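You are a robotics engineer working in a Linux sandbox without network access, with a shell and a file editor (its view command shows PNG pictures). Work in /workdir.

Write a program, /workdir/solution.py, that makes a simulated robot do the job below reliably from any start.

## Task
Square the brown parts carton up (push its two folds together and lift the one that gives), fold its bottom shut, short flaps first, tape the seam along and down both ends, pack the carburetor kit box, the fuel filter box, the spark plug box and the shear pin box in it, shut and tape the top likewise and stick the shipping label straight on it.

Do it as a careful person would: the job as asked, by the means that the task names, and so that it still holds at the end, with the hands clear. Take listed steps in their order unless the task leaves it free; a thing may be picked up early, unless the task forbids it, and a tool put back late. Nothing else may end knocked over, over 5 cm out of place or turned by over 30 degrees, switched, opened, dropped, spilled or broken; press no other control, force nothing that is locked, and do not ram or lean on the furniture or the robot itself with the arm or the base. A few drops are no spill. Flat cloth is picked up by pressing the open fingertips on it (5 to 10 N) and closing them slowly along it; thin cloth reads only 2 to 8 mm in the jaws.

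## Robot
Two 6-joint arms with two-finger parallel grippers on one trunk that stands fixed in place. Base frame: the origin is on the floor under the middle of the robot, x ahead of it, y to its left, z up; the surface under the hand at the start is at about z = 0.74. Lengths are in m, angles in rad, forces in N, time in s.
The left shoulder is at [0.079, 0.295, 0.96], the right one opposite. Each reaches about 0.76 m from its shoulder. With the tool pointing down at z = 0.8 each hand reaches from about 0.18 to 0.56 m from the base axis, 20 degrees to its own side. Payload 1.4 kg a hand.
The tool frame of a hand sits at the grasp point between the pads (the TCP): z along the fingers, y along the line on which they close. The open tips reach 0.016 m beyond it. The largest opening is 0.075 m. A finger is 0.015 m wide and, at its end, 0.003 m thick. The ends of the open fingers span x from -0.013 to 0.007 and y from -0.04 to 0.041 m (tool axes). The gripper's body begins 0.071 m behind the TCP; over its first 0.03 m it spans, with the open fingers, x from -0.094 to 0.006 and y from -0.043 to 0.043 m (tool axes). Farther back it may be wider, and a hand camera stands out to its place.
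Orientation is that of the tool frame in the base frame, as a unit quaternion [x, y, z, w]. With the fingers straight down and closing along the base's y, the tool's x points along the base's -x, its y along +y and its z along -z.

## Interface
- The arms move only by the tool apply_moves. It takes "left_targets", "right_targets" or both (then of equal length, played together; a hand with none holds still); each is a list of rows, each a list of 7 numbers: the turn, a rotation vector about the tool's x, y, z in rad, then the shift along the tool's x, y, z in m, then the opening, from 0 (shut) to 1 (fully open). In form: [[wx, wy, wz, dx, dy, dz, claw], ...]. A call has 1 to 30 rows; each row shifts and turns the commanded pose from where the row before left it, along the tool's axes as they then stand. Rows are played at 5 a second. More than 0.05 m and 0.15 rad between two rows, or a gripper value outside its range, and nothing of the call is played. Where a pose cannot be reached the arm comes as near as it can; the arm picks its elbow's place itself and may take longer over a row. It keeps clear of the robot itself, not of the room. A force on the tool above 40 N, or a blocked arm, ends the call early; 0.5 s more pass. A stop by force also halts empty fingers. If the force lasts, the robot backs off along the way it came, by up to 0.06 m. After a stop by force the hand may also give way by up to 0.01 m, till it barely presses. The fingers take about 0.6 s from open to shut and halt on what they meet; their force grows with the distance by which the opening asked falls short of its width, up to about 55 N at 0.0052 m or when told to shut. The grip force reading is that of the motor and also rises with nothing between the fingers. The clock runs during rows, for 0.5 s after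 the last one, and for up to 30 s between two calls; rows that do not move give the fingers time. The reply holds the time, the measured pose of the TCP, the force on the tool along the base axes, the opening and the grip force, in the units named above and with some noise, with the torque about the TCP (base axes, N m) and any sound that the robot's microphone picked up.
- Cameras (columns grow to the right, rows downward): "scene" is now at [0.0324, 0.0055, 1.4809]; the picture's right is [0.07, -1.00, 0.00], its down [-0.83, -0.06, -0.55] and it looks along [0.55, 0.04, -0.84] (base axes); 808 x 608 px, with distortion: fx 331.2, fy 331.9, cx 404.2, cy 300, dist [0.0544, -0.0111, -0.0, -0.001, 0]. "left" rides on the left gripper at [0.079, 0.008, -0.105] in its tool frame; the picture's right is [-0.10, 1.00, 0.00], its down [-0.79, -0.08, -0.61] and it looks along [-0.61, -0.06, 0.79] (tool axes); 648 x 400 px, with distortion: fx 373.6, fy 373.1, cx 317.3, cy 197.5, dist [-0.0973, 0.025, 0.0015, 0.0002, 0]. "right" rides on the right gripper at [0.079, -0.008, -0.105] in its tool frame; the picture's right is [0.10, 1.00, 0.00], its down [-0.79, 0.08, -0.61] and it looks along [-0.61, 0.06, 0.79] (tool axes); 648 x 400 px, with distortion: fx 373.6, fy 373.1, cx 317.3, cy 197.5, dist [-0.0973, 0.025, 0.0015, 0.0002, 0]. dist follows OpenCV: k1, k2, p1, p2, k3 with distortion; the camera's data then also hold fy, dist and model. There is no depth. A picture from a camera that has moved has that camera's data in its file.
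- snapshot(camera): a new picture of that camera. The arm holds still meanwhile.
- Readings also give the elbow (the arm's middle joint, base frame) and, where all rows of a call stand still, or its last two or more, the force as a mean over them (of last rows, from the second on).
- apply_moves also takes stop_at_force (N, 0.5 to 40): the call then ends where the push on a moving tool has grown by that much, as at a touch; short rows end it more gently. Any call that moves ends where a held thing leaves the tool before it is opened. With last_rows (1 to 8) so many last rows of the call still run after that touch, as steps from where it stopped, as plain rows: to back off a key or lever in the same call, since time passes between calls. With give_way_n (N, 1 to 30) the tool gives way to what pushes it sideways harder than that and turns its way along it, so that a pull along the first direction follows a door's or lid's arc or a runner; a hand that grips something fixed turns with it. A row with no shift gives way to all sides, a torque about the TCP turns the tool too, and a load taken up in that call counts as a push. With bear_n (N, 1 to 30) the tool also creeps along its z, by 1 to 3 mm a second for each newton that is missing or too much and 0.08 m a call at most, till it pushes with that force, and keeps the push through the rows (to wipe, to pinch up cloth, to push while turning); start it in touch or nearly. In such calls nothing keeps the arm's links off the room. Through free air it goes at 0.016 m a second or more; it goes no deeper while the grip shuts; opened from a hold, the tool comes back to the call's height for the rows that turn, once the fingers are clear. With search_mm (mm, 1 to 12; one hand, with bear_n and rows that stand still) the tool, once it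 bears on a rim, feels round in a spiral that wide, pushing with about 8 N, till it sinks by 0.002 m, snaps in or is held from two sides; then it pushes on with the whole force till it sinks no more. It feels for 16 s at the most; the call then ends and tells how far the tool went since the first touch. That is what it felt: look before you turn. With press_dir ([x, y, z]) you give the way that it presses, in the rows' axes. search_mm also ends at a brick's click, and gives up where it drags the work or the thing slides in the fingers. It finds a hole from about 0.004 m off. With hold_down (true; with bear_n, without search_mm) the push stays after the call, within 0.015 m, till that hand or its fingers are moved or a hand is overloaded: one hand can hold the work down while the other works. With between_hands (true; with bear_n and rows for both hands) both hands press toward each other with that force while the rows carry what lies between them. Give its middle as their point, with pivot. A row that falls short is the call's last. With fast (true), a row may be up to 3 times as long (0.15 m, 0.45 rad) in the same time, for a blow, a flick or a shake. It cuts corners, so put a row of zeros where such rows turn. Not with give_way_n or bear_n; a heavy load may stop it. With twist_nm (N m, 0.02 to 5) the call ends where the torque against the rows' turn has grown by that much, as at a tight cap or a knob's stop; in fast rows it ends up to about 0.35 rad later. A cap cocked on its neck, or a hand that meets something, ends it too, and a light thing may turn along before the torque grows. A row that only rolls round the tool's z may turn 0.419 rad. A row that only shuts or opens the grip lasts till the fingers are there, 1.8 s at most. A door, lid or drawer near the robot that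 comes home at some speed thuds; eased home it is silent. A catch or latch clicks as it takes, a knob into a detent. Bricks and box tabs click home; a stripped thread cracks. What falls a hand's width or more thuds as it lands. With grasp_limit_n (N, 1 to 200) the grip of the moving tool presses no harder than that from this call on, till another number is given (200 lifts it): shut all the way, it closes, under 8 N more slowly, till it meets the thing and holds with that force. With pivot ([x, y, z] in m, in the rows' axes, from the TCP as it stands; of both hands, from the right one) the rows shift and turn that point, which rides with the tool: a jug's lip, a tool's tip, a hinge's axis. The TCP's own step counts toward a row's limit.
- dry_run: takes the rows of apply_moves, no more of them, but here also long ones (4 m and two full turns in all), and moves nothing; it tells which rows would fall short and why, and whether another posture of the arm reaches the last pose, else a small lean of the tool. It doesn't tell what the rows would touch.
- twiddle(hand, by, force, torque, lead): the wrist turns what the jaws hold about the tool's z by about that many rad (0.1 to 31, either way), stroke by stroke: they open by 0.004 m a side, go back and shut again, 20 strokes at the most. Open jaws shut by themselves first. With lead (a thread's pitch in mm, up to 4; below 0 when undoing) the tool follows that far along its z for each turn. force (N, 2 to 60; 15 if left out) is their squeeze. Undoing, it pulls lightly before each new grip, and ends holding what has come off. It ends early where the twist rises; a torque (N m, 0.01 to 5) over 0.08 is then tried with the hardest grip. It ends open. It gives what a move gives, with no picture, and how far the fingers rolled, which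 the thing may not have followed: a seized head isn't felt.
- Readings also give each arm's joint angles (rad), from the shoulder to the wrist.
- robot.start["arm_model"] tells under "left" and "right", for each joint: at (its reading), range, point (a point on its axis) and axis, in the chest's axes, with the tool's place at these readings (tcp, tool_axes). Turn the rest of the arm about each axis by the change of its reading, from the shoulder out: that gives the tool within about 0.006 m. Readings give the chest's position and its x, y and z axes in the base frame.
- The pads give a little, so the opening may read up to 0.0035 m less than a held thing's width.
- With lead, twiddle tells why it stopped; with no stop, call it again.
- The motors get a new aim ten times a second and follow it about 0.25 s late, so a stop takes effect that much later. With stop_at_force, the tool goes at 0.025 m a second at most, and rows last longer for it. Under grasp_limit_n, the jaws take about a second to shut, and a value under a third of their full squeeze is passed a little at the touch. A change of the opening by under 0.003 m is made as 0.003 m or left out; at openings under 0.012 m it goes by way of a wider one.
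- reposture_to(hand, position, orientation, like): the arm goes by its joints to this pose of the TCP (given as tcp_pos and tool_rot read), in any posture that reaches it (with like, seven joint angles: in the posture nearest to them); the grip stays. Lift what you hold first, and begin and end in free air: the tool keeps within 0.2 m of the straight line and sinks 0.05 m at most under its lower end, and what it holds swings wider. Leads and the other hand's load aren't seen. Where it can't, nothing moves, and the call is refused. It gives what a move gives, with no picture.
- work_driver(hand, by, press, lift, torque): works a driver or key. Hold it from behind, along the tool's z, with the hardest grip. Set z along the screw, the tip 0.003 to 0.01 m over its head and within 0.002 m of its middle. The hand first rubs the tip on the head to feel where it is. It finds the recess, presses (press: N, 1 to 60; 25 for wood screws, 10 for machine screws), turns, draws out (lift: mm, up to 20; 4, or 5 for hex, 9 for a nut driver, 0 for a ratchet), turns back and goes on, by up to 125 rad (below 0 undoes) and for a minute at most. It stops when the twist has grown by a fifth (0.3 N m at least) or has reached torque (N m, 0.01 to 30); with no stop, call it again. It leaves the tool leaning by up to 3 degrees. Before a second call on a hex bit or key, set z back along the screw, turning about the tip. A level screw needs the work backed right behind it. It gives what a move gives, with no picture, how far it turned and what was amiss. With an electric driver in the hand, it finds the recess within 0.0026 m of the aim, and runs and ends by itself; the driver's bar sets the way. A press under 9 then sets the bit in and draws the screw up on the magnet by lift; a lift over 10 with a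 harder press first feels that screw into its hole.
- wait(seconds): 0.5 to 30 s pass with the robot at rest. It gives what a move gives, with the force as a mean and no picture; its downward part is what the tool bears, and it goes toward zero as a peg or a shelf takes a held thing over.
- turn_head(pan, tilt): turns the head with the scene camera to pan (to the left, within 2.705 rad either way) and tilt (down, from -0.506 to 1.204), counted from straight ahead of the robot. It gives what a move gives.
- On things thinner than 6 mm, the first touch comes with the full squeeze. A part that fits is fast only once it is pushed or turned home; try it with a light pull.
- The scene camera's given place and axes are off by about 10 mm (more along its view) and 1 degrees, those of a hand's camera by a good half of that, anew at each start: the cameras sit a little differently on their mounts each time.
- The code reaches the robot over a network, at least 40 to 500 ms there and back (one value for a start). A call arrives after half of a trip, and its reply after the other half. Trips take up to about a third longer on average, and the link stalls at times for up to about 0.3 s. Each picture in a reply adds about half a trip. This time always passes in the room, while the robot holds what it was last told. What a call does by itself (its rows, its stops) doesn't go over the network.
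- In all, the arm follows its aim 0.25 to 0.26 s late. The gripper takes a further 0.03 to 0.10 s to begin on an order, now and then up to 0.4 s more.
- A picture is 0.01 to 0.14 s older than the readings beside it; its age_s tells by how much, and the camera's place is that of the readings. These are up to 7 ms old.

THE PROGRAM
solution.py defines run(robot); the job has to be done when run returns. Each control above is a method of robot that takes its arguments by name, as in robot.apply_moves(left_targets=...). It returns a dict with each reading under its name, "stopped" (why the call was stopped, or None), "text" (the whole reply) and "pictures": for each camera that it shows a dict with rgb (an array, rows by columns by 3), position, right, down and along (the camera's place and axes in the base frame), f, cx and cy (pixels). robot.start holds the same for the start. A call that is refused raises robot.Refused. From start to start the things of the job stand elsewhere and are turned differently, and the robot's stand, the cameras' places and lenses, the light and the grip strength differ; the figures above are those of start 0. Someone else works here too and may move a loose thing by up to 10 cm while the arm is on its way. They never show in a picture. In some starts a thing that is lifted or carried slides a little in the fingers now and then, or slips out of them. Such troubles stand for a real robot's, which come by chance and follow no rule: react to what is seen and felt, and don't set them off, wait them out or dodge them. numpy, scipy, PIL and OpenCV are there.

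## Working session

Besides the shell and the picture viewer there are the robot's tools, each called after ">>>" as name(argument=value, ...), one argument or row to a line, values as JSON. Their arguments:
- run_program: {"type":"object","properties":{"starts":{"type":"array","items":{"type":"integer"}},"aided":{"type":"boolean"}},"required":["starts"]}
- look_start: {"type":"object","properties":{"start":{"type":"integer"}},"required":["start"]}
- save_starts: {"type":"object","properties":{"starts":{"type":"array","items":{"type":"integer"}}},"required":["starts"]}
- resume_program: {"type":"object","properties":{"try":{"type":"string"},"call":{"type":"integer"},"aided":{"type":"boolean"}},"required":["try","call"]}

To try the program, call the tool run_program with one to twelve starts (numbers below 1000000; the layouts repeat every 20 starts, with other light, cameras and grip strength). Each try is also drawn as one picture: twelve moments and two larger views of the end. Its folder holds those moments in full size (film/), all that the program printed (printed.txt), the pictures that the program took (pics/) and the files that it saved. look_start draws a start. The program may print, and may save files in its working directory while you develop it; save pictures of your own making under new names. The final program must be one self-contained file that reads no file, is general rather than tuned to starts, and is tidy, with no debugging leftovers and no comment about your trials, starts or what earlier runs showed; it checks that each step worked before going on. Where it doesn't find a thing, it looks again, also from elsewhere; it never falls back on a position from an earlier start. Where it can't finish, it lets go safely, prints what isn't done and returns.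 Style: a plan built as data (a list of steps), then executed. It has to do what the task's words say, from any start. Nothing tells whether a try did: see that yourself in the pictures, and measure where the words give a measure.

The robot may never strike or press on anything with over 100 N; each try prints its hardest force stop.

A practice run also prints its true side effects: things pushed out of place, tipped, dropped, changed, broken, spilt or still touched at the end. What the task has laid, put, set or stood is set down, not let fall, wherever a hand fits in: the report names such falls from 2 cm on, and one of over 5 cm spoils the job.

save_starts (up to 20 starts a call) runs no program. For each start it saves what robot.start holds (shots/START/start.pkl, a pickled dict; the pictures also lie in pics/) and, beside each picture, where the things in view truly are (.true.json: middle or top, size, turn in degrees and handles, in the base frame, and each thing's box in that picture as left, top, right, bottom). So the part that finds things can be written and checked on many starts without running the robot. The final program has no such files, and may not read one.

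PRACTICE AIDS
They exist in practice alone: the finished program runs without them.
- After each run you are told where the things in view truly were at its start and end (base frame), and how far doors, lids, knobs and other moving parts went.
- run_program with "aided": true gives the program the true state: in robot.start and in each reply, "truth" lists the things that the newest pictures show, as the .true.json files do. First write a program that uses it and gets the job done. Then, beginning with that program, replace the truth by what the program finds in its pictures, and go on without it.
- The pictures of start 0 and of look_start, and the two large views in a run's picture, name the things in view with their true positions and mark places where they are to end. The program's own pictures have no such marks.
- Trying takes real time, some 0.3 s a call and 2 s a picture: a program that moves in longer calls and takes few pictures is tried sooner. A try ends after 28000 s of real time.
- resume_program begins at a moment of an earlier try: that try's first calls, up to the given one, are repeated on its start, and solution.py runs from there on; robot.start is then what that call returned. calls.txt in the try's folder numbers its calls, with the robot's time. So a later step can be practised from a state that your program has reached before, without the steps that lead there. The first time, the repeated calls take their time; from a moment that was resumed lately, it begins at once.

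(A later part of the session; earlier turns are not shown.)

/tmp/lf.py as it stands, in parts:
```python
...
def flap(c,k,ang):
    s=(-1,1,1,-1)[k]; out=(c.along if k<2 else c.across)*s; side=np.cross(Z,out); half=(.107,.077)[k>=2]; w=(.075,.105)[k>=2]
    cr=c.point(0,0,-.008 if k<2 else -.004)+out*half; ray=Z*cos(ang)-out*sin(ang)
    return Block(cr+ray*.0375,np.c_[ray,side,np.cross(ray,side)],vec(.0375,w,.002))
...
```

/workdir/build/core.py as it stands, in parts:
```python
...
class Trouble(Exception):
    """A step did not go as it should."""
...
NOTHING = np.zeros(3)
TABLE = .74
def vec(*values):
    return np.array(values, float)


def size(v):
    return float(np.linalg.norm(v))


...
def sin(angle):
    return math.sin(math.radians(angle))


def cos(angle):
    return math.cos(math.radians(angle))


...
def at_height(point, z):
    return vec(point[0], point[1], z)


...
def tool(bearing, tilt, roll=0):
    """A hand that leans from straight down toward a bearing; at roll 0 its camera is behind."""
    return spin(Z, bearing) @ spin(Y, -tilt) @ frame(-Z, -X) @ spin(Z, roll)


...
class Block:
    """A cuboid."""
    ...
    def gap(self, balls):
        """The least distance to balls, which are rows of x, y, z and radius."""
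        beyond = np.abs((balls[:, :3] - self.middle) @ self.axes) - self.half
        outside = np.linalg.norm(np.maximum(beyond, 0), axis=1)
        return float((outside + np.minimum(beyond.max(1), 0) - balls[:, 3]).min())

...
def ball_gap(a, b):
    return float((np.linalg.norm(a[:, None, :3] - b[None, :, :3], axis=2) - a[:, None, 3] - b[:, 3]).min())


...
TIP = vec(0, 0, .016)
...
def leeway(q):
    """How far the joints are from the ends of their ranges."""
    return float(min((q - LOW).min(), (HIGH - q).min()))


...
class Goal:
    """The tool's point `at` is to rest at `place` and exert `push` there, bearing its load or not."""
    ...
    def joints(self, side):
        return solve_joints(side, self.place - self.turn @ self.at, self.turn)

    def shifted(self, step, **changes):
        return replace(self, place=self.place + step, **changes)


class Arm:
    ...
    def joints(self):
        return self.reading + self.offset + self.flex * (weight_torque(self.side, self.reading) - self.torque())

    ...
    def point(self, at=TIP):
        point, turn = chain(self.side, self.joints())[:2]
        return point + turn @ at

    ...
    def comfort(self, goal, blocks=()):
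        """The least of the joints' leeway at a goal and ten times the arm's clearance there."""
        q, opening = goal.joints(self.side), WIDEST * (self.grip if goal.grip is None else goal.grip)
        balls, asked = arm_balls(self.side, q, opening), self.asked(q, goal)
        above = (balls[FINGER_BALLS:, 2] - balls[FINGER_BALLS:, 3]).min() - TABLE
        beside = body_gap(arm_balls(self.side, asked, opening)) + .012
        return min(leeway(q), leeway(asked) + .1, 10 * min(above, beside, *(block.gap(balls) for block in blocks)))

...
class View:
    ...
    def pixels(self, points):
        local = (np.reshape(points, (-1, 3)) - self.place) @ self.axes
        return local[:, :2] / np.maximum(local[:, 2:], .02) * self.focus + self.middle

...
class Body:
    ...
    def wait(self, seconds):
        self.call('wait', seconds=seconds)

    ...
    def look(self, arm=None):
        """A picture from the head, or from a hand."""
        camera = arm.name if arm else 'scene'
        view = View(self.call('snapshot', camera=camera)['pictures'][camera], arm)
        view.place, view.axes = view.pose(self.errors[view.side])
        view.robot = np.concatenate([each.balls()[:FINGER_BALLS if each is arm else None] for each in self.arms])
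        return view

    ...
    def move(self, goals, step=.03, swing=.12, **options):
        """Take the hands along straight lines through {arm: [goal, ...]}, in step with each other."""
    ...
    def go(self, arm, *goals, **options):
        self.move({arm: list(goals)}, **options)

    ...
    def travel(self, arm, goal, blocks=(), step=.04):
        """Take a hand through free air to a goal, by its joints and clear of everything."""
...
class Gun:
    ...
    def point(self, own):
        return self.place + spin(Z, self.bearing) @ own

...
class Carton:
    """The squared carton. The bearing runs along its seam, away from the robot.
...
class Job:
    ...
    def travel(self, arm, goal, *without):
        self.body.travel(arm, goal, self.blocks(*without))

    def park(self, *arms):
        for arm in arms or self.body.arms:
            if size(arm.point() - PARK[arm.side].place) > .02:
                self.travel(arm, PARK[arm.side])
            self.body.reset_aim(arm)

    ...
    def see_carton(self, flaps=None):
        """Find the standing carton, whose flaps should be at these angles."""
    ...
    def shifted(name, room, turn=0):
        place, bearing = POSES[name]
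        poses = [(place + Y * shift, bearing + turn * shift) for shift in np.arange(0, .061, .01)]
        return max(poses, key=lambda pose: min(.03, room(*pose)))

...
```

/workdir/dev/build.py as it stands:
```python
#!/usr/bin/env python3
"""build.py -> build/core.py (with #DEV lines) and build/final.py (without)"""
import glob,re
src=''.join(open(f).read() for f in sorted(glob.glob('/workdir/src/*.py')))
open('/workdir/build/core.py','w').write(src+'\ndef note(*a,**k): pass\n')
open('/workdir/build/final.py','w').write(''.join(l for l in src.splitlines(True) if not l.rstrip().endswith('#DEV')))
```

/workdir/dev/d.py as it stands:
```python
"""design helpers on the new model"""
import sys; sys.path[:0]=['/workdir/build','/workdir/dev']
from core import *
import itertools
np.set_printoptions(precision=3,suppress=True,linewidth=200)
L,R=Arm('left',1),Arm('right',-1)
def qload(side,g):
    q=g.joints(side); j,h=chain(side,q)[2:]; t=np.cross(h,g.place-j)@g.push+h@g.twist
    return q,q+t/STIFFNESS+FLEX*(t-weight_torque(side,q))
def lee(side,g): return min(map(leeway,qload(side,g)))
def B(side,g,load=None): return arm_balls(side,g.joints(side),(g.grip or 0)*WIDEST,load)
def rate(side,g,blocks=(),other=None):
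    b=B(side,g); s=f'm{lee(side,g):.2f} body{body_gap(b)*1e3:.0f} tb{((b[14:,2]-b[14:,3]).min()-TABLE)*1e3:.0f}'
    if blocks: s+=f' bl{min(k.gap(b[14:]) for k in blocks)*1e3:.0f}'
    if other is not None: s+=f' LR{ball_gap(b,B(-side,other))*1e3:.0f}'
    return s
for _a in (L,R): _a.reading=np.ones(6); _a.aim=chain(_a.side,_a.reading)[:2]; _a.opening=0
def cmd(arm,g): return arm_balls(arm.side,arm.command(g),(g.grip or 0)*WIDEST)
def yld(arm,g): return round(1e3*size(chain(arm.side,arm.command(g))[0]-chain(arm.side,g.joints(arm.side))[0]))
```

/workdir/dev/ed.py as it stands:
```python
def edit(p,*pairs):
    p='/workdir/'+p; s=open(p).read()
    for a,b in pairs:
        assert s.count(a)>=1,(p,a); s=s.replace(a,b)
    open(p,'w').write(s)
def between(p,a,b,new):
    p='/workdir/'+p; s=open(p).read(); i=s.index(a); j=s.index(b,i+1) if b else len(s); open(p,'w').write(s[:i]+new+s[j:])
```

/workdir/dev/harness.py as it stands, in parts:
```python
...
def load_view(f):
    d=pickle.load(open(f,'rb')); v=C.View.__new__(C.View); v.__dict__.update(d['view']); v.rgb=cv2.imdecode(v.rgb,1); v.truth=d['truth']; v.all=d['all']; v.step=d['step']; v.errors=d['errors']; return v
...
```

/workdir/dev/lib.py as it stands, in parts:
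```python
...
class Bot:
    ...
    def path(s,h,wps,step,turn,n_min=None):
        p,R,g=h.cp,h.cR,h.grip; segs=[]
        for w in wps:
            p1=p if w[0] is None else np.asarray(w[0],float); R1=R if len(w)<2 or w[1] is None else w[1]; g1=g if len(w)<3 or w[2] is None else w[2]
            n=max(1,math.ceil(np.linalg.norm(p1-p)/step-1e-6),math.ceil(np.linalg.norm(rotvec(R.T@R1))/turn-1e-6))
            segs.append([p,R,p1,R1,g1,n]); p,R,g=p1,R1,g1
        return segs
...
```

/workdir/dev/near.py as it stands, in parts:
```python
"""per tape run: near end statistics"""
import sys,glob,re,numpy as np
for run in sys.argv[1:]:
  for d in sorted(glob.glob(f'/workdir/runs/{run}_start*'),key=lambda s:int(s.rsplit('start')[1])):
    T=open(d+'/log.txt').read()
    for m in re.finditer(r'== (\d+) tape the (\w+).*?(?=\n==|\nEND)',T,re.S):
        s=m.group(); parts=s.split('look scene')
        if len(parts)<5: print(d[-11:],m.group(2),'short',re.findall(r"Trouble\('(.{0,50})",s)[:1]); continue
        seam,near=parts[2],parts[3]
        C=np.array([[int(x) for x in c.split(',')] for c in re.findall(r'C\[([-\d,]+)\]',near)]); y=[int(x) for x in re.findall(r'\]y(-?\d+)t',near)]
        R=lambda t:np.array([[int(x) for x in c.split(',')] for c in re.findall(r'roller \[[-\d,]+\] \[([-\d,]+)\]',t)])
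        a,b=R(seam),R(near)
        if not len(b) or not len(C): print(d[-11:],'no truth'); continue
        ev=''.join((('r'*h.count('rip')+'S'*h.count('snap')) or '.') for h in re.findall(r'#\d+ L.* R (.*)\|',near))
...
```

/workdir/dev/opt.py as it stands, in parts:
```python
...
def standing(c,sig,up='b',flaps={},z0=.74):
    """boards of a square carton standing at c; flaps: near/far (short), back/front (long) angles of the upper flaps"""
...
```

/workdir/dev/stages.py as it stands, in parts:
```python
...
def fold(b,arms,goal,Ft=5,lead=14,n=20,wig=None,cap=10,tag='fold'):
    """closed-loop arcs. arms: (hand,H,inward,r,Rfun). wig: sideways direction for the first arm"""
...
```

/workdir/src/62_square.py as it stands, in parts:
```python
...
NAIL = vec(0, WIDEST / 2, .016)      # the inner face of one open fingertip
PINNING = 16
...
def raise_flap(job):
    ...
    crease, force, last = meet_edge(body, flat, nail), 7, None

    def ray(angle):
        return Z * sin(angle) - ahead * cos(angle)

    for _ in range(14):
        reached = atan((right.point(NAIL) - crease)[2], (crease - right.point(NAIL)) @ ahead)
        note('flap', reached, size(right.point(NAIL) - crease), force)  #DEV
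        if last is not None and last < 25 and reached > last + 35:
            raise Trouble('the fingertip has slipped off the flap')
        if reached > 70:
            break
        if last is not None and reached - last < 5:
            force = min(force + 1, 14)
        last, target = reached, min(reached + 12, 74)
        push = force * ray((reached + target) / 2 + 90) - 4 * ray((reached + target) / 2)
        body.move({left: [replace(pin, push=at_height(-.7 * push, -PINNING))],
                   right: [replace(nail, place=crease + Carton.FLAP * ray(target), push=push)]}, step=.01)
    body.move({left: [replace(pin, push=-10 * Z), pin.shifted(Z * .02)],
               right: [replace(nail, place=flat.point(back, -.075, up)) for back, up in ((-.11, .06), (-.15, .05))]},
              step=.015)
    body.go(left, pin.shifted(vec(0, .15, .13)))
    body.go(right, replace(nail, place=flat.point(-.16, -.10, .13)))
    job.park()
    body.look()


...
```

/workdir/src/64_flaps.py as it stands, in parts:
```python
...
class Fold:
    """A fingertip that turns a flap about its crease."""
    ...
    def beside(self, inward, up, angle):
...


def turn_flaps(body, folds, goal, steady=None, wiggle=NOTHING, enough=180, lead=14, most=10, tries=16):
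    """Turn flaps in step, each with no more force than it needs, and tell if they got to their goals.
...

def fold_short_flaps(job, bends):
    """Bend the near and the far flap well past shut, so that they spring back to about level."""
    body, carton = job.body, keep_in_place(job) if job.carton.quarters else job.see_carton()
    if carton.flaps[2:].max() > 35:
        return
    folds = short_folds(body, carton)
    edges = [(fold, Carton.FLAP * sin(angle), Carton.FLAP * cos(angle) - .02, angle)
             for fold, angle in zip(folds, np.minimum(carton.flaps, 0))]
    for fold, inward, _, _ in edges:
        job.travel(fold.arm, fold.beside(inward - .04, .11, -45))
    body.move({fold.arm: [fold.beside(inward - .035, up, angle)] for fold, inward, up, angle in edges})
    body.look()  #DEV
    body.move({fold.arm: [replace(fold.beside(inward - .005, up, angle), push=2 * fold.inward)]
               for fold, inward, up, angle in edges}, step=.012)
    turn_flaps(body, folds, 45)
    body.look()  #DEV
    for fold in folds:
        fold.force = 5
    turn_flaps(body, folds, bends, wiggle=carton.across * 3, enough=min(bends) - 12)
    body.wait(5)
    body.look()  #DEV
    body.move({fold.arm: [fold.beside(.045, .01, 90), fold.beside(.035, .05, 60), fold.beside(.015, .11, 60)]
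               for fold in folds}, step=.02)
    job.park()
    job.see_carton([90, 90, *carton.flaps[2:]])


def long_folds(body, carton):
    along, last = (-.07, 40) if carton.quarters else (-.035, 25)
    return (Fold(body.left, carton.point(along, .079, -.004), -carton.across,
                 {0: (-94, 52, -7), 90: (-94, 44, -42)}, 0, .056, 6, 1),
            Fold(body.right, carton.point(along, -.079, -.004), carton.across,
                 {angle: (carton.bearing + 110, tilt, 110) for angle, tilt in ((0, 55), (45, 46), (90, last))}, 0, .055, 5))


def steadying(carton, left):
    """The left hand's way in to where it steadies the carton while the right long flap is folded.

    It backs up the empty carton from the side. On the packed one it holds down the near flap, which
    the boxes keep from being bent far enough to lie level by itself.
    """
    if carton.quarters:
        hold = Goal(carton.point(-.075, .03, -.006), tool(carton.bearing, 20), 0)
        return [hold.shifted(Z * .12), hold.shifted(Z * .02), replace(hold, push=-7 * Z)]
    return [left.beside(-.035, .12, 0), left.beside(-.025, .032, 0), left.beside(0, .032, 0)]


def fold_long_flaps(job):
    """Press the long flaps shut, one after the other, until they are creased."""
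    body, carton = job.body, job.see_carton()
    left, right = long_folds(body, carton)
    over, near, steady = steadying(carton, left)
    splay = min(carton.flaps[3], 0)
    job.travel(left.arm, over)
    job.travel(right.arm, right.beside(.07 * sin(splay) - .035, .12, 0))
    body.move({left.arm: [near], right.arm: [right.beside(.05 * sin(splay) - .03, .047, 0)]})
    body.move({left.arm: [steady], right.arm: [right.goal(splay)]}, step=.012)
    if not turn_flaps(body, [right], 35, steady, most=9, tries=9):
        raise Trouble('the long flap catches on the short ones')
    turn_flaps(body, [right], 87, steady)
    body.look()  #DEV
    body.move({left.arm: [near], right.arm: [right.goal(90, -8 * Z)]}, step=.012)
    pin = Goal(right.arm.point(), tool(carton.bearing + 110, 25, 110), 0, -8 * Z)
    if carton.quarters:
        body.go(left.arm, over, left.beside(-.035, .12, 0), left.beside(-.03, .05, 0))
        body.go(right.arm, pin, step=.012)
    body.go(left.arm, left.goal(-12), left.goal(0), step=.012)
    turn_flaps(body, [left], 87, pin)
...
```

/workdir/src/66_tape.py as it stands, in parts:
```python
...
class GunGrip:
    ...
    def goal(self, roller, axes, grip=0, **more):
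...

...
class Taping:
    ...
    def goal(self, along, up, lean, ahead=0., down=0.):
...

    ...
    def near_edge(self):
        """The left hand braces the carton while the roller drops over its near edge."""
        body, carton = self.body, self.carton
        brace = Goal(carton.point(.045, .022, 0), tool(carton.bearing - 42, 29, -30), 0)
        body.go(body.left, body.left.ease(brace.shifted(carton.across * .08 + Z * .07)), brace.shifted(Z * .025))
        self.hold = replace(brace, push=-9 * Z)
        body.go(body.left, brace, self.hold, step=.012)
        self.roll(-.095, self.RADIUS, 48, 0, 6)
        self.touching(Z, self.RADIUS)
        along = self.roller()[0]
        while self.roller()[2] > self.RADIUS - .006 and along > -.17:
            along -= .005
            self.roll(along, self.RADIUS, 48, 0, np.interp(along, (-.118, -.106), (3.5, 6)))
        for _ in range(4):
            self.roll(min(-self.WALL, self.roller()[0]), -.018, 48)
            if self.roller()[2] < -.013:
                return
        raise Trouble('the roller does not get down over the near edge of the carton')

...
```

View /workdir/pics/a.png

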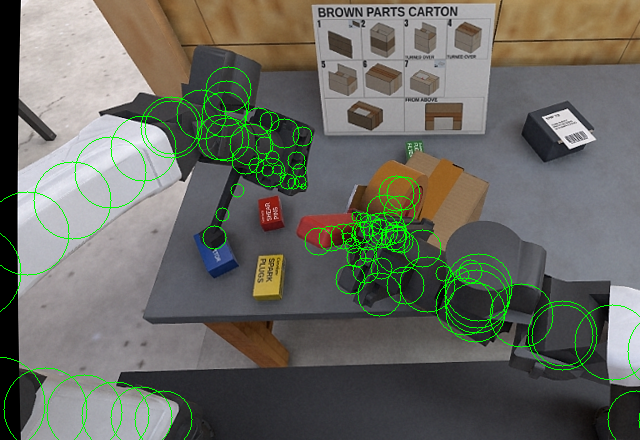

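```bash
cd /workdir; dev/py <<'EOF'
from ed import *
between('src/64_flaps.py',"def long_folds",None,'''def long_folds(body, carton):
    along = -.07 if carton.quarters else -.03
    return (Fold(body.left, carton.point(along, .079, -.004), -carton.across,
                 {0: (-94, 52, -7), 90: (-94, 44, -42)}, 0, .056, 5),
            Fold(body.right, carton.point(along, -.079, -.004), carton.across,
                 {angle: (carton.bearing + 110, tilt, 110) for angle, tilt in ((0, 55), (45, 46), (90, 40))}, 0, .056, 5))


def way_in(fold, flap):
    """A fingertip's way to the outside of a long flap that stands at this angle."""
    splay = min(flap, 0)
    return [fold.beside(.07 * sin(splay) - .035, .12, 0), fold.beside(.05 * sin(splay) - .03, .047, 0), fold.goal(splay)]


def approach(job, ways):
    """Bring the hands in together along {arm: [over, near, there]}."""
    for arm, way in ways.items():
        job.travel(arm, way[0])
    for k, step in ((1, .03), (2, .012)):
        job.body.move({arm: [way[k]] for arm, way in ways.items()}, step=step)


def fold_together(job, folds):
    """The empty carton is so light that only equal pushes from both sides leave it standing."""
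    approach(job, {fold.arm: way_in(fold, flap) for fold, flap in zip(folds, job.carton.flaps[2:])})
    turn_flaps(job.body, folds, 87)


def fold_in_turn(job, folds):
    """The boxes keep the near flap from being creased level, so it is held down under the first long flap."""
    body, carton, (left, right) = job.body, job.carton, folds
    hold = Goal(carton.point(-.075, .03, -.006), tool(carton.bearing, 20), 0, -7 * Z)
    over, near = (hold.shifted(Z * rise, push=NOTHING) for rise in (.12, .02))
    approach(job, {left.arm: [over, near, hold], right.arm: way_in(right, carton.flaps[3])})
    if not turn_flaps(body, [right], 35, hold, most=9, tries=9):
        raise Trouble('the long flap catches on the short ones')
    turn_flaps(body, [right], 87, hold)
    body.look()  #DEV
    body.move({left.arm: [near], right.arm: [right.goal(90, -8 * Z)]}, step=.012)
    pin, way = Goal(right.arm.point(), tool(carton.bearing + 110, 25, 110), 0, -8 * Z), way_in(left, carton.flaps[2])
    body.go(left.arm, over, *way[:2])
    body.move({left.arm: way[2:], right.arm: [pin]}, step=.012)
    turn_flaps(body, [left], 87, pin)


def fold_long_flaps(job):
    """Press the long flaps shut until they are creased."""
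    body, carton = job.body, job.see_carton()
    folds = long_folds(body, carton)
    (fold_in_turn if carton.quarters else fold_together)(job, folds)
    body.move({fold.arm: [fold.goal(90, -8 * Z)] for fold in folds}, step=.012)
    body.wait(10)
    body.look()  #DEV
    body.move({fold.arm: [fold.goal(60), fold.goal(30), fold.beside(.01, .11, 30)] for fold in folds}, step=.02)
    job.park()
    if job.see_carton([90, 90, 53, 53]).flaps[2:].min() < 30:
        raise Trouble('a long flap is not creased')


''')
edit('src/64_flaps.py',("""def fold_short_flaps(job, bends):""",'''def spread_long_flaps(job):
    """Bend the long flaps a little outward; leaning in, they stand in the way of the short ones."""
    body, carton = job.body, job.see_carton()
    folds = [Fold(arm, carton.point(-.02, arm.side * .077, -.004), arm.side * carton.across, {0: turn}, 0, .06, 3)
             for arm, turn in zip(body.arms, ((-94, 25, -42), (carton.bearing + 110, 25, 110)))]
    ways = {fold.arm: [fold.beside(-.03, .11, 0), fold.beside(-.035, .055, 0), fold.goal(-12)] for fold in folds}
    approach(job, ways)
    turn_flaps(body, folds, 25, lead=10, most=6, tries=6)
    body.wait(2)
    body.look()  #DEV
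    body.move({arm: way[::-1] for arm, way in ways.items()}, step=.02)
    job.park()


def fold_short_flaps(job, bends):'''),
("""    turn_flaps(body, folds, 45)
    body.look()  #DEV
""","""    if not turn_flaps(body, folds, 45, most=7, tries=9):
        body.move({fold.arm: [fold.beside(-.03, .055, 0), fold.beside(-.04, .11, -45)] for fold in folds}, step=.02)
        job.park()
        spread_long_flaps(job)
        raise Trouble('the short flaps catch on the long ones')
    body.look()  #DEV
"""))
edit('src/62_square.py',("""        body.move({left: [replace(pin, push=at_height(-.7 * push, -PINNING))],
                   right: [replace(nail, place=crease + Carton.FLAP * ray(target), push=push)]}, step=.01)
""","""        try:
            body.move({left: [replace(pin, push=at_height(-.6 * push, -PINNING))],
                       right: [replace(nail, place=crease + Carton.FLAP * ray(target), push=push)]}, step=.01)
        except Trouble:
            if reached < 50:
                raise
            break
"""),
("""        if last is not None and last < 25 and reached > last + 35:
            raise""","""        if last is not None and last < 25 and reached > last + 35 and size(right.point(NAIL) - crease) > .065:
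            raise"""))
edit('src/66_tape.py',("""        body.go(body.left, brace, self.hold, step=.012)
""","""        body.go(body.left, brace, self.hold, step=.012)
        body.look()  #DEV
"""))
EOF
python3 dev/build.py; cat > solution.py <<'EOF'
import sys; sys.path.insert(0,'/workdir/dev'); import harness
def run(robot): harness.run(robot,stop=11,strict=True)
EOF
grep -h "felt" runs/08[126]_start*/log.txt | head -0; for f in runs/08[1256]_start*/log.txt; do awk '/^== /{s=$2; n=0} (s==6||s==21)&&/felt/{n++} (s==6||s==21)&&/look scene/&&n>0&&!d[NR-n]{if(s!=p){printf "%s:%d ",s,n}; p=s}' $f; done; grep ck07 runs/086_start7/marks.txt runs/086_start16/marks.txt | cut -c1-70
```

```text
6:5 21:5 6:8 21:5 6:5 21:5 6:7 6:7 21:5 6:6 21:6 6:6 21:5 6:6 21:5 6:5 6:6 21:5 6:6 21:7 6:6 21:6 6:6 21:6 6:8 21:6 6:5 6:5 6:6 21:5 6:6 21:9 6:6 21:16 6:6 runs/086_start7/marks.txt:ck07_210.pkl 362.6 0.2568 0.4932 1.0445 0.25
runs/086_start7/marks.txt:ck07_245.pkl 425.1 0.2542 0.4942 1.0439 0.25
runs/086_start16/marks.txt:ck07_227.pkl 394.0 0.2459 0.505 1.0462 0.26
runs/086_start16/marks.txt:ck07_265.pkl 458.7 0.2465 0.5036 1.0443 0.2
runs/086_start16/marks.txt:ck07_297.pkl 518.2 0.2459 0.5048 1.0438 0.2
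```

>>> resume_program(
  try="086_start7",
  call=210,
  aided=true,
)

```text
start 7: the program ran to its end; ended at 408 s after 22 calls; force stops 0; side effects: none; picture: runs/087_start7/film.png
truly, at the start (base frame, m): brown parts carton middle [0.458, -0.125, 0.742], turned -104.0 degrees; carburetor kit box middle [0.542, 0.147, 0.757], turned -168.0 degrees; brown parts carton inside top [0.413, -0.114, 0.818], turned -104.0 degrees; fuel filter box middle [0.665, -0.044, 0.761], turned -176.0 degrees; spark plug box middle [0.385, 0.133, 0.753], turned -159.0 degrees; shear pin box middle [0.52, 0.288, 0.755], turned 14.0 degrees; shipping label middle [0.706, -0.412, 0.815], turned -69.0 degrees; brown parts carton back bottom flap middle [0.334, -0.248, 0.751], turned to 0.0 degrees (shut 90.0, open 0.0); brown parts carton front bottom flap middle [0.37, -0.103, 0.742], turned to 0.0 degrees (shut 90.0, open 0.0); brown parts carton left bottom flap middle [0.381, -0.075, 0.748], turned to 0.0 degrees (shut 90.0, open 0.0); brown parts carton back wall middle [0.422, -0.27, 0.751], turned to 178.0 degrees (shut 90.0, open 0.0); brown parts carton left wall middle [0.466, -0.096, 0.748], turned to 2.0 degrees (shut 90.0, open 0.0); brown parts carton back top flap middle [0.511, -0.293, 0.751], turned to 0.0 degrees (shut 90.0, open 0.0); brown parts carton front top flap middle [0.547, -0.147, 0.742], turned to 0.0 degrees (shut 90.0, open 0.0); brown parts carton left top flap middle [0.551, -0.117, 0.748], turned to 0.0 degrees (shut 90.0, open 0.0)
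truly, at the end (base frame, m): brown parts carton middle [0.414, -0.011, 0.869], turned 169.0 degrees; carburetor kit box middle [0.427, 0.389, 0.757], turned -149.0 degrees; brown parts carton inside top [0.4, -0.086, 0.916], turned 169.0 degrees; fuel filter box middle [0.665, -0.044, 0.761], turned -176.0 degrees; spark plug box middle [0.364, 0.267, 0.753], turned -178.0 degrees; shear pin box middle [0.52, 0.288, 0.755], turned 14.0 degrees; shipping label middle [0.706, -0.412, 0.815], turned -69.0 degrees; brown parts carton back wall middle [0.379, -0.16, 0.869], turned to 92.6 degrees (shut 90.0, open 0.0); brown parts carton back bottom flap middle [0.385, -0.13, 0.945], turned to 53.1 degrees (shut 90.0, open 0.0); red tape gun middle [0.541, -0.572, 0.769], turned 1.0 degrees; brown parts carton back top flap middle [0.379, -0.159, 0.778], turned to 2.1 degrees (shut 90.0, open 0.0)
truly, parts that move: brown parts carton back bottom flap turns from 90 (shut) to 0 (open) degrees: 0 at the start, -78.3 to 90.3 on the way, 53.1 at the end; brown parts carton front bottom flap turns from 90 (shut) to 0 (open) degrees: 0 at the start, 0 to 10 on the way, 1.5 at the end; brown parts carton left bottom flap turns from 90 (shut) to 0 (open) degrees: 0 at the start, 0 to 147.6 on the way, 90 at the end; brown parts carton back wall turns from 90 (shut) to 0 (open) degrees: 178 at the start, 45 to 178 on the way, 92.6 at the end; brown parts carton left wall turns from 90 (shut) to 0 (open) degrees: 2 at the start, 2 to 135 on the way, 87.4 at the end; brown parts carton back top flap turns from 90 (shut) to 0 (open) degrees: 0 at the start, -1.2 to 2.3 on the way, 2.1 at the end; brown parts carton front top flap turns from 90 (shut) to 0 (open) degrees: 0 at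 the start, -0.3 to 1.1 on the way, -0.3 at the end; brown parts carton left top flap turns from 90 (shut) to 0 (open) degrees: 0 at the start, -0.1 to 0 on the way, -0.1 at the end
```

```bash
cd /workdir; dev/lg 087_start7 7 7 200 | head -20
```

```text
### 087_start7
== 7 fold the long bottom flaps (call 210, t 363)
#211 look scene >carton [416,-29] -28.9 -948m [91.0,88.6,1.1,-22.3] 98 (err [-3,3] 1 true 88,89,0,-22)
#212 L 443,87,1042 e-1,2,-1 o21 | lbf89 lw89 rbf88
#213 R 321,-140,1043 e-1,-2,2 o0
#214 L 445,84,973 e2,3,4 o0 R 328,-129,972 e1,-2,3 o0
#215 L 432,56,975 e4,2,-3 o0 R 338,-104,973 e-3,-2,-1 o0 | C[418,-34,869]y151t90 >felt [-4.0,-25.2] [53,57] ((5 0) (5 0)) [0,0,0]
#216 L 420,46,978 e11,11,-8 o0 R 348,-92,983 e-4,-5,-8 o0 | C[415,-38,869]y156t90 bbf2 fbf7 lw87 >felt [11.6,-7.9] [57,62] ((5 3) (5 -1)) [0,0,0]
#217 L 409,34,974 e8,11,-1 o0 R 357,-76,982 e-5,-3,-1 o0 | C[405,-46,869]y162t90 bbf30 fbf8 >felt [27.3,9.0] [59,61] ((5 1) (5 -7)) [0,0,0]
#218 L 406,32,965 e11,15,5 o0 R 363,-65,972 e-6,-3,2 o0 | C[406,-49,869]y163t90 bbf45 fbf10 rbf89 >felt [35.3,23.6] [53,55] ((5 -2) (5 -12)) [0,0,0]
#219 L 406,31,953 e13,18,4 o0 R 366,-58,960 e-7,-5,3 o0 | C[406,-52,869]y163t90 bbf58 btf2 >felt [45.1,37.8] [44,48] ((5 1) (5 -10)) [0,0,0]
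#220 L 393,13,945 e5,8,2 o0 R 375,-46,952 e-3,0,6 o0 | C[400,-76,869]y168t90 bbf59 fbf3 btf0 >felt [66.8,55.7] [58,54] ((5 13) (5 -2)) [0,0,0]
#221 L 392,12,919 e4,5,5 o0 R 378,-37,940 e0,4,14 o0 | C[400,-77,869]y169t90 bbf67 fbf2 >felt [92.7,71.2] [54,57] ((5 11) (5 0)) [0,0,0]
#222 L 393,14,908 e1,1,6 o0 R 380,-34,926 e4,8,20 o0 | C[400,-78,869]y169t90 bbf77 fbf0 >felt [104.9,86.1] [54,57] ((5 13) (5 -1)) [0,0,0]
#223 L 396,22,893 e3,-2,7 o0 R 380,-40,906 e11,13,21 o0 | C[398,-84,869]y169t90 bbf90 lbf90 rbf90
#225 look scene
#226 L 421,47,1035 e-3,1,2 o0 R 356,-74,1025 e0,1,-7 o0 | C[396,-86,869]y169t90 bbf53 btf2
#227 L 261,500,1029 e1,0,-1 o75
#228 R 262,-500,1027 e2,0,-3 o75 | lbf0 lw0
#229 look scene >carton [394,-80] -9.2 -3.7 [91.4,90.3,4.0,49.3] 98 (err [-2,6] 2 true 90,90,2,53)
```

```bash
cd /workdir; cat > /tmp/lfs.py <<'EOF'
from d import *
import itertools
def flap_block(c,ang,side=-1):
    cr=c.point(0,side*.079,-.004); inw=-side*c.across; ray=Z*cos(ang)+inw*sin(ang); n=np.cross(c.along,ray)
    return Block(cr+ray*.0375,np.c_[c.along,ray,n],vec(.105,.0375,.0005))
def rate(c,al,ang,t,grip,at):
    f=Fold(R,c.point(al,-.079,-.004),c.across,{0:t},grip,.056,at=at)
    g=f.goal(ang,6*f.ray(ang+90)); q=g.joints(-1)
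    if leeway(q)<0: return -1,0
    b=B(-1,g); far=np.linalg.norm(b[:,:3]-g.place,axis=1)>.032
    return min(R.comfort(g),R.comfort(f.beside(-.05,.047,0)) if ang<0 else 9),flap_block(c,ang).gap(b[far])
if __name__=='__main__':
  for q,al in ((0,-.02),(2,-.07)):
    cs=[Carton(vec(x,y,TABLE),b,np.zeros(4),q) for x,y,b in ((.41,-.04,-33),(.40,-.04,-37),(.40,.02,-27))]
    for ang in (-22 if q==0 else 0,20,90):
        out=[]
        for db,tilt,roll in itertools.product((70,80,90,100,110),(25,35,45,55),(0,30,60,90,110,-30)):
            r=[rate(c,al,ang,(c.bearing+db,tilt,roll),0,TIP) for c in cs]
            if min(x[0] for x in r)>.08: out.append((round(r[0][1]*1e3),db,tilt,roll,round(min(x[0] for x in r),2)))
        print(q,ang,sorted(out)[::-1][:9],'now',[round(x*1e3) for x in rate(cs[0],al,ang,(77,np.interp(ang,(0,45,90),(55,46,40)),110),0,TIP)])
EOF
dev/py /tmp/lfs.py
```

```text
0 -22 [(16, 80, 55, 110, 0.34), (15, 90, 55, 0, 0.57), (15, 80, 55, 90, 0.41), (15, 70, 55, 110, 0.22), (15, 70, 55, 90, 0.35), (14, 100, 55, 0, 0.63), (14, 100, 55, -30, 0.56), (14, 90, 55, 110, 0.43), (14, 80, 55, 60, 0.48)] now [611, 3]
0 20 [(28, 80, 55, 110, 0.34), (28, 70, 55, 110, 0.17), (27, 80, 55, 90, 0.55), (27, 70, 55, 90, 0.51), (26, 90, 55, 110, 0.52), (25, 80, 55, 60, 0.64), (25, 80, 45, 110, 0.37), (25, 70, 55, 60, 0.6), (25, 70, 45, 110, 0.17)] now [753, 15]
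0 90 [(28, 110, 25, 0, 0.63), (28, 100, 25, 0, 0.69), (28, 90, 25, 0, 0.74), (28, 80, 25, 0, 0.76), (28, 70, 25, 0, 0.77), (27, 110, 25, 30, 0.6), (27, 110, 25, -30, 0.68), (27, 100, 25, 30, 0.68), (27, 100, 25, -30, 0.74)] now [962, 7]
2 0 [(22, 80, 55, 110, 0.17), (21, 90, 55, 110, 0.23), (21, 80, 55, 90, 0.23), (20, 70, 55, 90, 0.21), (19, 100, 55, -30, 0.39), (19, 90, 55, 0, 0.41), (19, 80, 55, 60, 0.32), (19, 80, 55, 30, 0.38), (19, 80, 45, 110, 0.24)] now [568, 10]
2 20 [(28, 80, 55, 110, 0.21), (27, 80, 55, 90, 0.28), (27, 70, 55, 90, 0.26), (26, 90, 55, 110, 0.28), (25, 80, 55, 60, 0.36), (25, 80, 45, 110, 0.22), (25, 70, 55, 60, 0.35), (24, 110, 55, -30, 0.48), (24, 100, 55, -30, 0.43)] now [658, 15]
2 90 [(28, 110, 25, 0, 0.96), (28, 100, 25, 0, 1.01), (28, 90, 25, 0, 0.94), (28, 80, 25, 0, 0.83), (28, 70, 25, 0, 0.74), (27, 110, 25, 30, 0.94), (27, 110, 25, -30, 1.01), (27, 100, 25, 30, 0.89), (27, 100, 25, -30, 1.04)] now [828, 7]
```

```bash
cd /workdir; cat > /tmp/lfs2.py <<'EOF'
import sys; sys.path.insert(0,'/tmp')
from lfs import *
def gap(lg,rg): return round(1e3*min(ball_gap(l,r) for l in (B(1,lg),cmd(L,lg)) for r in (B(-1,rg),cmd(R,rg))))
for q,al in ((0,-.02),(2,-.07)):
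  c=Carton(vec(.41,-.04,TABLE),-33,np.zeros(4),q); c2=Carton(vec(.40,-.04,TABLE),-37,np.zeros(4),q)
  lf=Fold(L,c.point(al,.079,-.004),-c.across,{0:(-94,52,-7),90:(-94,44,-42)},0,.056)
  hold=Goal(c.point(-.075,.03,-.006),tool(c.bearing,20),0,-7*Z) if q else lf.beside(0,.032,0)
  for db,roll in ((85,100),(90,90),(90,110),(100,100),(110,110)):
    out=[]
    for ang,tilt in ((0,55),(45,46),(70,43),(90,40),(90,25)):
        t=(c.bearing+db,tilt,roll); f=Fold(R,c.point(al,-.079,-.004),c.across,{0:t},0,.056); p=6*f.ray(ang+90); rg=f.goal(ang,p)
        out.append((round(min(rate(c,al,ang,t,0,TIP)[0],rate(c2,al,ang,(c2.bearing+db,tilt,roll),0,TIP)[0]),2),round(1e3*rate(c,al,ang,t,0,TIP)[1]),gap(replace(hold,push=hold.push-at_height(p,0)),rg)))
    pin=f.goal(90,-8*Z)
    print(q,db,roll,*out,'pin',[gap(lf.goal(a,6*lf.ray(a+90)),replace(pin,push=pin.push-at_height(6*lf.ray(a+90),0))) for a in (0,45,90)])
EOF
dev/py /tmp/lfs2.py
```

```text
0 85 100 (0.52, 21, 112) (0.61, 29, 88) (0.6, 20, 88) (0.6, 10, 98) (0.61, 18, 96) pin [68, 44, 34]
0 90 90 (0.6, 18, 111) (0.81, 27, 87) (0.85, 21, 88) (0.86, 13, 97) (0.83, 20, 94) pin [62, 42, 34]
0 90 110 (0.54, 21, 113) (0.53, 27, 88) (0.52, 18, 88) (0.52, 7, 98) (0.53, 17, 96) pin [71, 45, 35]
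0 100 100 (0.68, 14, 111) (0.88, 24, 86) (0.88, 18, 88) (0.88, 10, 97) (0.78, 18, 94) pin [64, 43, 34]
0 110 110 (0.67, 10, 111) (0.85, 20, 85) (0.91, 14, 87) (0.92, 7, 97) (0.71, 17, 93) pin [65, 43, 34]
2 85 100 (0.23, 21, 25) (0.47, 29, 21) (0.47, 20, 23) (0.47, 10, 34) (0.47, 18, 12) pin [71, 47, 34]
2 90 90 (0.29, 18, 24) (0.53, 27, 21) (0.59, 21, 23) (0.62, 13, 33) (0.74, 20, 8) pin [67, 45, 34]
2 90 110 (0.23, 21, 26) (0.39, 27, 21) (0.39, 18, 23) (0.39, 7, 34) (0.4, 17, 14) pin [74, 48, 35]
2 100 100 (0.36, 14, 27) (0.59, 24, 20) (0.64, 18, 23) (0.67, 10, 32) (0.76, 18, 7) pin [68, 46, 34]
2 110 110 (0.46, 10, 29) (0.67, 20, 19) (0.72, 14, 23) (0.75, 7, 31) (0.79, 17, 6) pin [68, 46, 34]
```

```bash
cd /workdir; dev/py <<'EOF'
from ed import *
between('src/64_flaps.py',"def long_folds","def way_in",'''def long_folds(body, carton):
    along = -.07 if carton.quarters else -.02
    return (Fold(body.left, carton.point(along, .079, -.004), -carton.across,
                 {0: (-94, 52, -7), 90: (-94, 44, -42)}, 0, .058, 6, 1),
            Fold(body.right, carton.point(along, -.079, -.004), carton.across,
                 {angle: (carton.bearing + 90, tilt, 90) for angle, tilt in ((0, 55), (45, 46), (90, 40))}, 0, .054, 5))


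''')
between('src/64_flaps.py',"def fold_together","    body.wait(10)",'''def steadying(carton, left):
    """The left hand's way in to where it steadies the carton while the right long flap is folded.

    It backs up the empty carton from the side. On the packed one it holds down the near flap, which
    the boxes keep from being bent far enough to lie level by itself.
    """
    if carton.quarters:
        hold = Goal(carton.point(-.075, .03, -.006), tool(carton.bearing, 20), 0)
        return [hold.shifted(Z * .12), hold.shifted(Z * .02), replace(hold, push=-7 * Z)]
    return [left.beside(-.035, .12, 0), left.beside(-.025, .032, 0), left.beside(0, .032, 0)]


def fold_long_flaps(job):
    """Press the long flaps shut, one after the other, until they are creased."""
    body, carton = job.body, job.see_carton()
    folds = left, right = long_folds(body, carton)
    over, near, steady = way = steadying(carton, left)
    approach(job, {left.arm: way, right.arm: way_in(right, carton.flaps[3])})
    if not turn_flaps(body, [right], 35, steady, most=9, tries=9):
        raise Trouble('the long flap catches on the short ones')
    turn_flaps(body, [right], 87, steady)
    body.look()  #DEV
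    body.move({left.arm: [near], right.arm: [right.goal(90, -8 * Z)]}, step=.012)
    pin, way = Goal(right.arm.point(), tool(carton.bearing + 90, 25, 90), 0, -9 * Z), way_in(left, carton.flaps[2])
    body.go(left.arm, *([over, *way[:2]] if carton.quarters else way[1:2]))
    body.move({left.arm: way[2:], right.arm: [pin]}, step=.012)
    body.look()  #DEV
    turn_flaps(body, [left], 87, pin)
    body.move({left.arm: [left.goal(90, -8 * Z)], right.arm: [pin]}, step=.012)
''')
EOF
python3 dev/build.py
```

```text
(no output)
```

>>> resume_program(
  try="086_start7",
  call=210,
  aided=true,
)

```text
start 7: the program ran to its end; ended at 565 s after 119 calls; force stops 0; side effects: parcel gun is still touched; picture: runs/088_start7/film.png
truly, at the start (base frame, m): brown parts carton middle [0.458, -0.125, 0.742], turned -104.0 degrees; carburetor kit box middle [0.542, 0.147, 0.757], turned -168.0 degrees; brown parts carton inside top [0.413, -0.114, 0.818], turned -104.0 degrees; fuel filter box middle [0.665, -0.044, 0.761], turned -176.0 degrees; spark plug box middle [0.385, 0.133, 0.753], turned -159.0 degrees; shear pin box middle [0.52, 0.288, 0.755], turned 14.0 degrees; shipping label middle [0.706, -0.412, 0.815], turned -69.0 degrees; brown parts carton back bottom flap middle [0.334, -0.248, 0.751], turned to 0.0 degrees (shut 90.0, open 0.0); brown parts carton front bottom flap middle [0.37, -0.103, 0.742], turned to 0.0 degrees (shut 90.0, open 0.0); brown parts carton left bottom flap middle [0.381, -0.075, 0.748], turned to 0.0 degrees (shut 90.0, open 0.0); brown parts carton back wall middle [0.422, -0.27, 0.751], turned to 178.0 degrees (shut 90.0, open 0.0); brown parts carton left wall middle [0.466, -0.096, 0.748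], turned to 2.0 degrees (shut 90.0, open 0.0); brown parts carton back top flap middle [0.511, -0.293, 0.751], turned to 0.0 degrees (shut 90.0, open 0.0); brown parts carton front top flap middle [0.547, -0.147, 0.742], turned to 0.0 degrees (shut 90.0, open 0.0); brown parts carton left top flap middle [0.551, -0.117, 0.748], turned to 0.0 degrees (shut 90.0, open 0.0)
truly, at the end (base frame, m): carburetor kit box middle [0.427, 0.389, 0.757], turned -149.0 degrees; shear pin box middle [0.52, 0.288, 0.755], turned 14.0 degrees; red tape gun middle [0.266, 0.034, 1.133], turned -25.0 degrees
truly, parts that move: brown parts carton back bottom flap turns from 90 (shut) to 0 (open) degrees: 0 at the start, -22.1 to 90.3 on the way, 90.3 at the end; brown parts carton front bottom flap turns from 90 (shut) to 0 (open) degrees: 0 at the start, 0 to 90.3 on the way, 90.3 at the end; brown parts carton left bottom flap turns from 90 (shut) to 0 (open) degrees: 0 at the start, 0 to 90 on the way, 90 at the end; brown parts carton back wall turns from 90 (shut) to 0 (open) degrees: 178 at the start, 90.6 to 178 on the way, 92.6 at the end; brown parts carton left wall turns from 90 (shut) to 0 (open) degrees: 2 at the start, 2 to 89.4 on the way, 87.4 at the end; brown parts carton back top flap turns from 90 (shut) to 0 (open) degrees: 0 at the start, -0.1 to 4.9 on the way, 1.2 at the end; brown parts carton front top flap turns from 90 (shut) to 0 (open) degrees: 0 at the start, -1.1 to 3 on the way, -0.8 at the end; brown parts carton left top flap turns from 90 (shut) to 0 (open) degrees: 0 at the start, -0.1 to 0 on the way, -0.1 at the end
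```

```bash
cd /workdir; dev/lg 088_start7 7 7 130 | sed -n 6,60p; grep leant runs/088_start7/log.txt | cut -c1-100; python3 dev/near.py 088
```

```text
#214 L 451,74,956 e2,3,2 o0 R 336,-133,973 e-1,-1,4 o0
#215 L 439,51,950 e3,2,-3 o0 R 346,-108,969 e-4,-1,-3 o0 | C[417,-35,869]y152t90 bbf-21 >felt [-26.9] [53] ((5 0)) [0,0,0]
#216 L 429,44,952 e12,12,-8 o0 R 358,-96,986 e-5,-6,-9 o0 | C[414,-43,871]y154t88 bbf4 fbf4 lw87 >felt [-6.5] [65] ((5 1)) [-308,-
#217 L 429,43,953 e7,10,-7 o0 R 366,-78,982 e-4,-2,0 o0 | C[412,-41,869]y153t90 bbf22 >felt [11.4] [61] ((5 -10)) [564,504,0]
#218 L 433,43,955 e2,4,-4 o0 R 372,-66,973 e-1,1,9 o0 | C[412,-40,869]y153t90 bbf36 fbf3 >felt [26.4] [58] ((5 -17)) [1.5,1.3,0.0]
#219 L 439,46,954 e0,0,-2 o0 R 376,-58,968 e3,4,18 o0 | C[414,-38,869]y153t90 bbf43 fbf2 ftf3 rbf89 >felt [36.7] [57] ((5 -21)) [1
#220 L 431,47,951 e4,3,-4 o0 R 381,-51,959 e6,8,24 o0 | C[413,-39,869]y153t90 bbf56 ftf2 >felt [49.3] [57] ((5 -24)) [-305,391,0]
#221 L 435,49,951 e-1,-1,-3 o0 R 382,-46,948 e9,11,28 o0 | bbf67 fbf0 >felt [60.9] [55] ((5 -25)) [339,729,0]
#222 L 440,54,949 e-2,-1,-3 o0 R 383,-44,935 e12,14,28 o0 | C[412,-40,869]y153t90 bbf80 btf2 ftf0 >felt [75.8] [52] ((5 -25)) [495
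#223 L 441,55,949 e-2,-2,-2 o0 R 383,-43,924 e15,16,32 o0 | C[412,-41,869]y153t90 bbf90 btf3 lbf90 rbf90 >felt [87.0] [51] ((5 -23
#224 look scene | lw0
#225 L 447,72,958 e-2,1,2 o0 R 384,-43,924 e17,19,41 o0 | btf2
#226 L 450,78,971 e-2,1,2 o0
#227 L 437,50,978 e1,0,-2 o0 R 384,-43,923 e16,21,33 o0 | C[412,-40,869]y153t90
#228 look scene >felt [-535] [56] ((6 10)) [0,0,0]
#229 L 423,31,982 e15,15,-7 o0 R 385,-41,922 e-5,-2,17 o0 | C[412,-41,869]y153t90 fbf14 ftf2 >felt [20.9] [65] ((6 12)) [-31,-25,0
#230 L 416,18,978 e16,13,10 o0 R 385,-41,922 e-2,1,19 o0 | btf3 fbf25 ftf0 >felt [33.6] [68] ((6 5)) [-103,-312,0]
#231 L 413,10,973 e14,5,23 o0 R 385,-41,923 e3,8,24 o0 | C[412,-42,869]y153t90 fbf35 >felt [42.4] [69] ((6 -5)) [-204,-578,0]
#232 L 411,6,965 e11,-2,30 o0 R 386,-40,922 e10,16,29 o0 | fbf44 >felt [49.5] [66] ((6 -16)) [-303,-838,0]
#233 L 410,4,957 e8,-8,33 o0 R 386,-42,922 e17,22,33 o0 | C[411,-42,869]y153t90 btf4 fbf51 >felt [56.3] [63] ((6 -24)) [-486,-1199
#234 L 410,3,949 e6,-10,34 o0 R 385,-42,923 e22,26,35 o0 | C[411,-44,869]y153t90 fbf58 >felt [63.2] [60] ((6 -25)) [-0.7,-1.4,0.0]
#235 L 409,1,944 e4,-13,37 o0 R 385,-43,923 e26,29,37 o0 | btf5 fbf64 >felt [68.3] [60] ((6 -25)) [-0.8,-1.5,0.0]
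#236 L 409,0,940 e2,-15,39 o0 R 385,-43,923 e29,31,38 o0 | C[410,-44,869]y153t90 fbf68 >felt [71.6] [59] ((6 -25)) [-1.0,-1.5,0.0]
#237 L 409,-1,934 e3,-18,39 o0 R 385,-43,923 e31,32,38 o0 | fbf79 >felt [77.6] [59] ((7 -25)) [-1.1,-1.4,0.0]
#238 L 409,-1,926 e1,-21,36 o0 R 385,-43,923 e34,35,40 o0 | fbf88 >felt [85.6] [58] ((7 -25)) [-1.2,-1.4,0.0]
#239 L 409,-2,925 e7,-17,37 o0 R 385,-42,924 e17,22,33 o0 | fbf90
#241 look scene | lbf0
#242 L 430,40,1034 e-2,-1,1 o0 R 364,-79,1024 e-1,2,-7 o0 | C[412,-41,869]y153t90 bbf53 btf2 fbf53
#243 L 259,497,1031 e-1,-2,1 o75
#244 R 262,-505,1031 e2,-4,1 o75
#245 look scene >carton [410,-39] -27.0 -1.5 [96.1,94.3,54.9,50.4] 96 (err [-2,3] 0 true 90,90,53,53)
END done t 564 real 296
/088_start7 no truth
```

```bash
cd /workdir; ls runs/088_start7/v3*; dev/py <<'EOF'
from d import *
import harness,cv2,glob
f=sorted(glob.glob('runs/088_start7/v3*_scene.pkl'))[-3]; print(f)
v=harness.load_view(f); im=v.rgb.copy(); im2=im.copy()
dep=(v.robot[:,:3]-v.place)@v.axes[:,2]
for p,r,d in zip(v.pixels(v.robot[:,:3]),v.robot[:,3],dep): cv2.circle(im,p.astype(int).tolist(),int(r/d*331),(0,255,0),1)
cv2.imwrite('pics/a.png',np.hstack([im2[120:520,:560,::-1],im[120:520,:560,::-1]])); print(v.truth.get('red tape gun'))
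lb,rb=v.robot[:44],v.robot[44:]; print(lb[23:].round(3).tolist()); print(rb[23:37].round(3).tolist())
EOF
```

```text
runs/088_start7/v304_scene.pkl
runs/088_start7/v307_scene.pkl
runs/088_start7/v326_scene.pkl
runs/088_start7/v328_scene.pkl
runs/088_start7/v307_scene.pkl
{'name': 'red tape gun', 'centre': [0.287, 0.02, 1.077], 'size': [0.307, 0.125, 0.058], 'yaw': -26.0, 'tilt': 91, 'foot_top_z': [0.918, 1.235], 'handles': [[0.222, 0.052, 1.138]]}
[[0.462, 0.02, 1.101, 0.032], [0.483, 0.006, 1.113, 0.032], [0.503, -0.008, 1.124, 0.032], [0.437, 0.038, 1.169, 0.032], [0.464, 0.019, 1.143, 0.032], [0.492, -0.0, 1.118, 0.032], [0.437, 0.038, 1.169, 0.036], [0.407, 0.059, 1.173, 0.036], [0.377, 0.08, 1.178, 0.036], [0.347, 0.101, 1.182, 0.036], [0.317, 0.121, 1.187, 0.036], [0.287, 0.142, 1.191, 0.036], [0.257, 0.163, 1.196, 0.036], [0.227, 0.184, 1.2, 0.036], [0.231, 0.181, 1.145, 0.042], [0.205, 0.199, 1.114, 0.042], [0.179, 0.217, 1.084, 0.042], [0.154, 0.235, 1.053, 0.042], [0.128, 0.253, 1.022, 0.042], [0.102, 0.271, 0.991, 0.042], [0.076, 0.289, 0.96, 0.042]]
[[0.186, 0.064, 1.177, 0.016], [0.2, 0.057, 1.158, 0.016], [0.214, 0.05, 1.138, 0.016], [0.228, 0.044, 1.119, 0.016], [0.243, 0.037, 1.099, 0.016], [0.302, 0.01, 0.985, 0.024], [0.312, 0.005, 0.962, 0.024], [0.323, 0.0, 0.938, 0.024], [0.318, 0.001, 1.033, 0.028], [0.328, -0.004, 1.061, 0.028], [0.311, 0.004, 1.084, 0.028], [0.284, 0.017, 1.08, 0.028], [0.275, 0.022, 1.052, 0.028], [0.292, 0.014, 1.028, 0.028]]
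```

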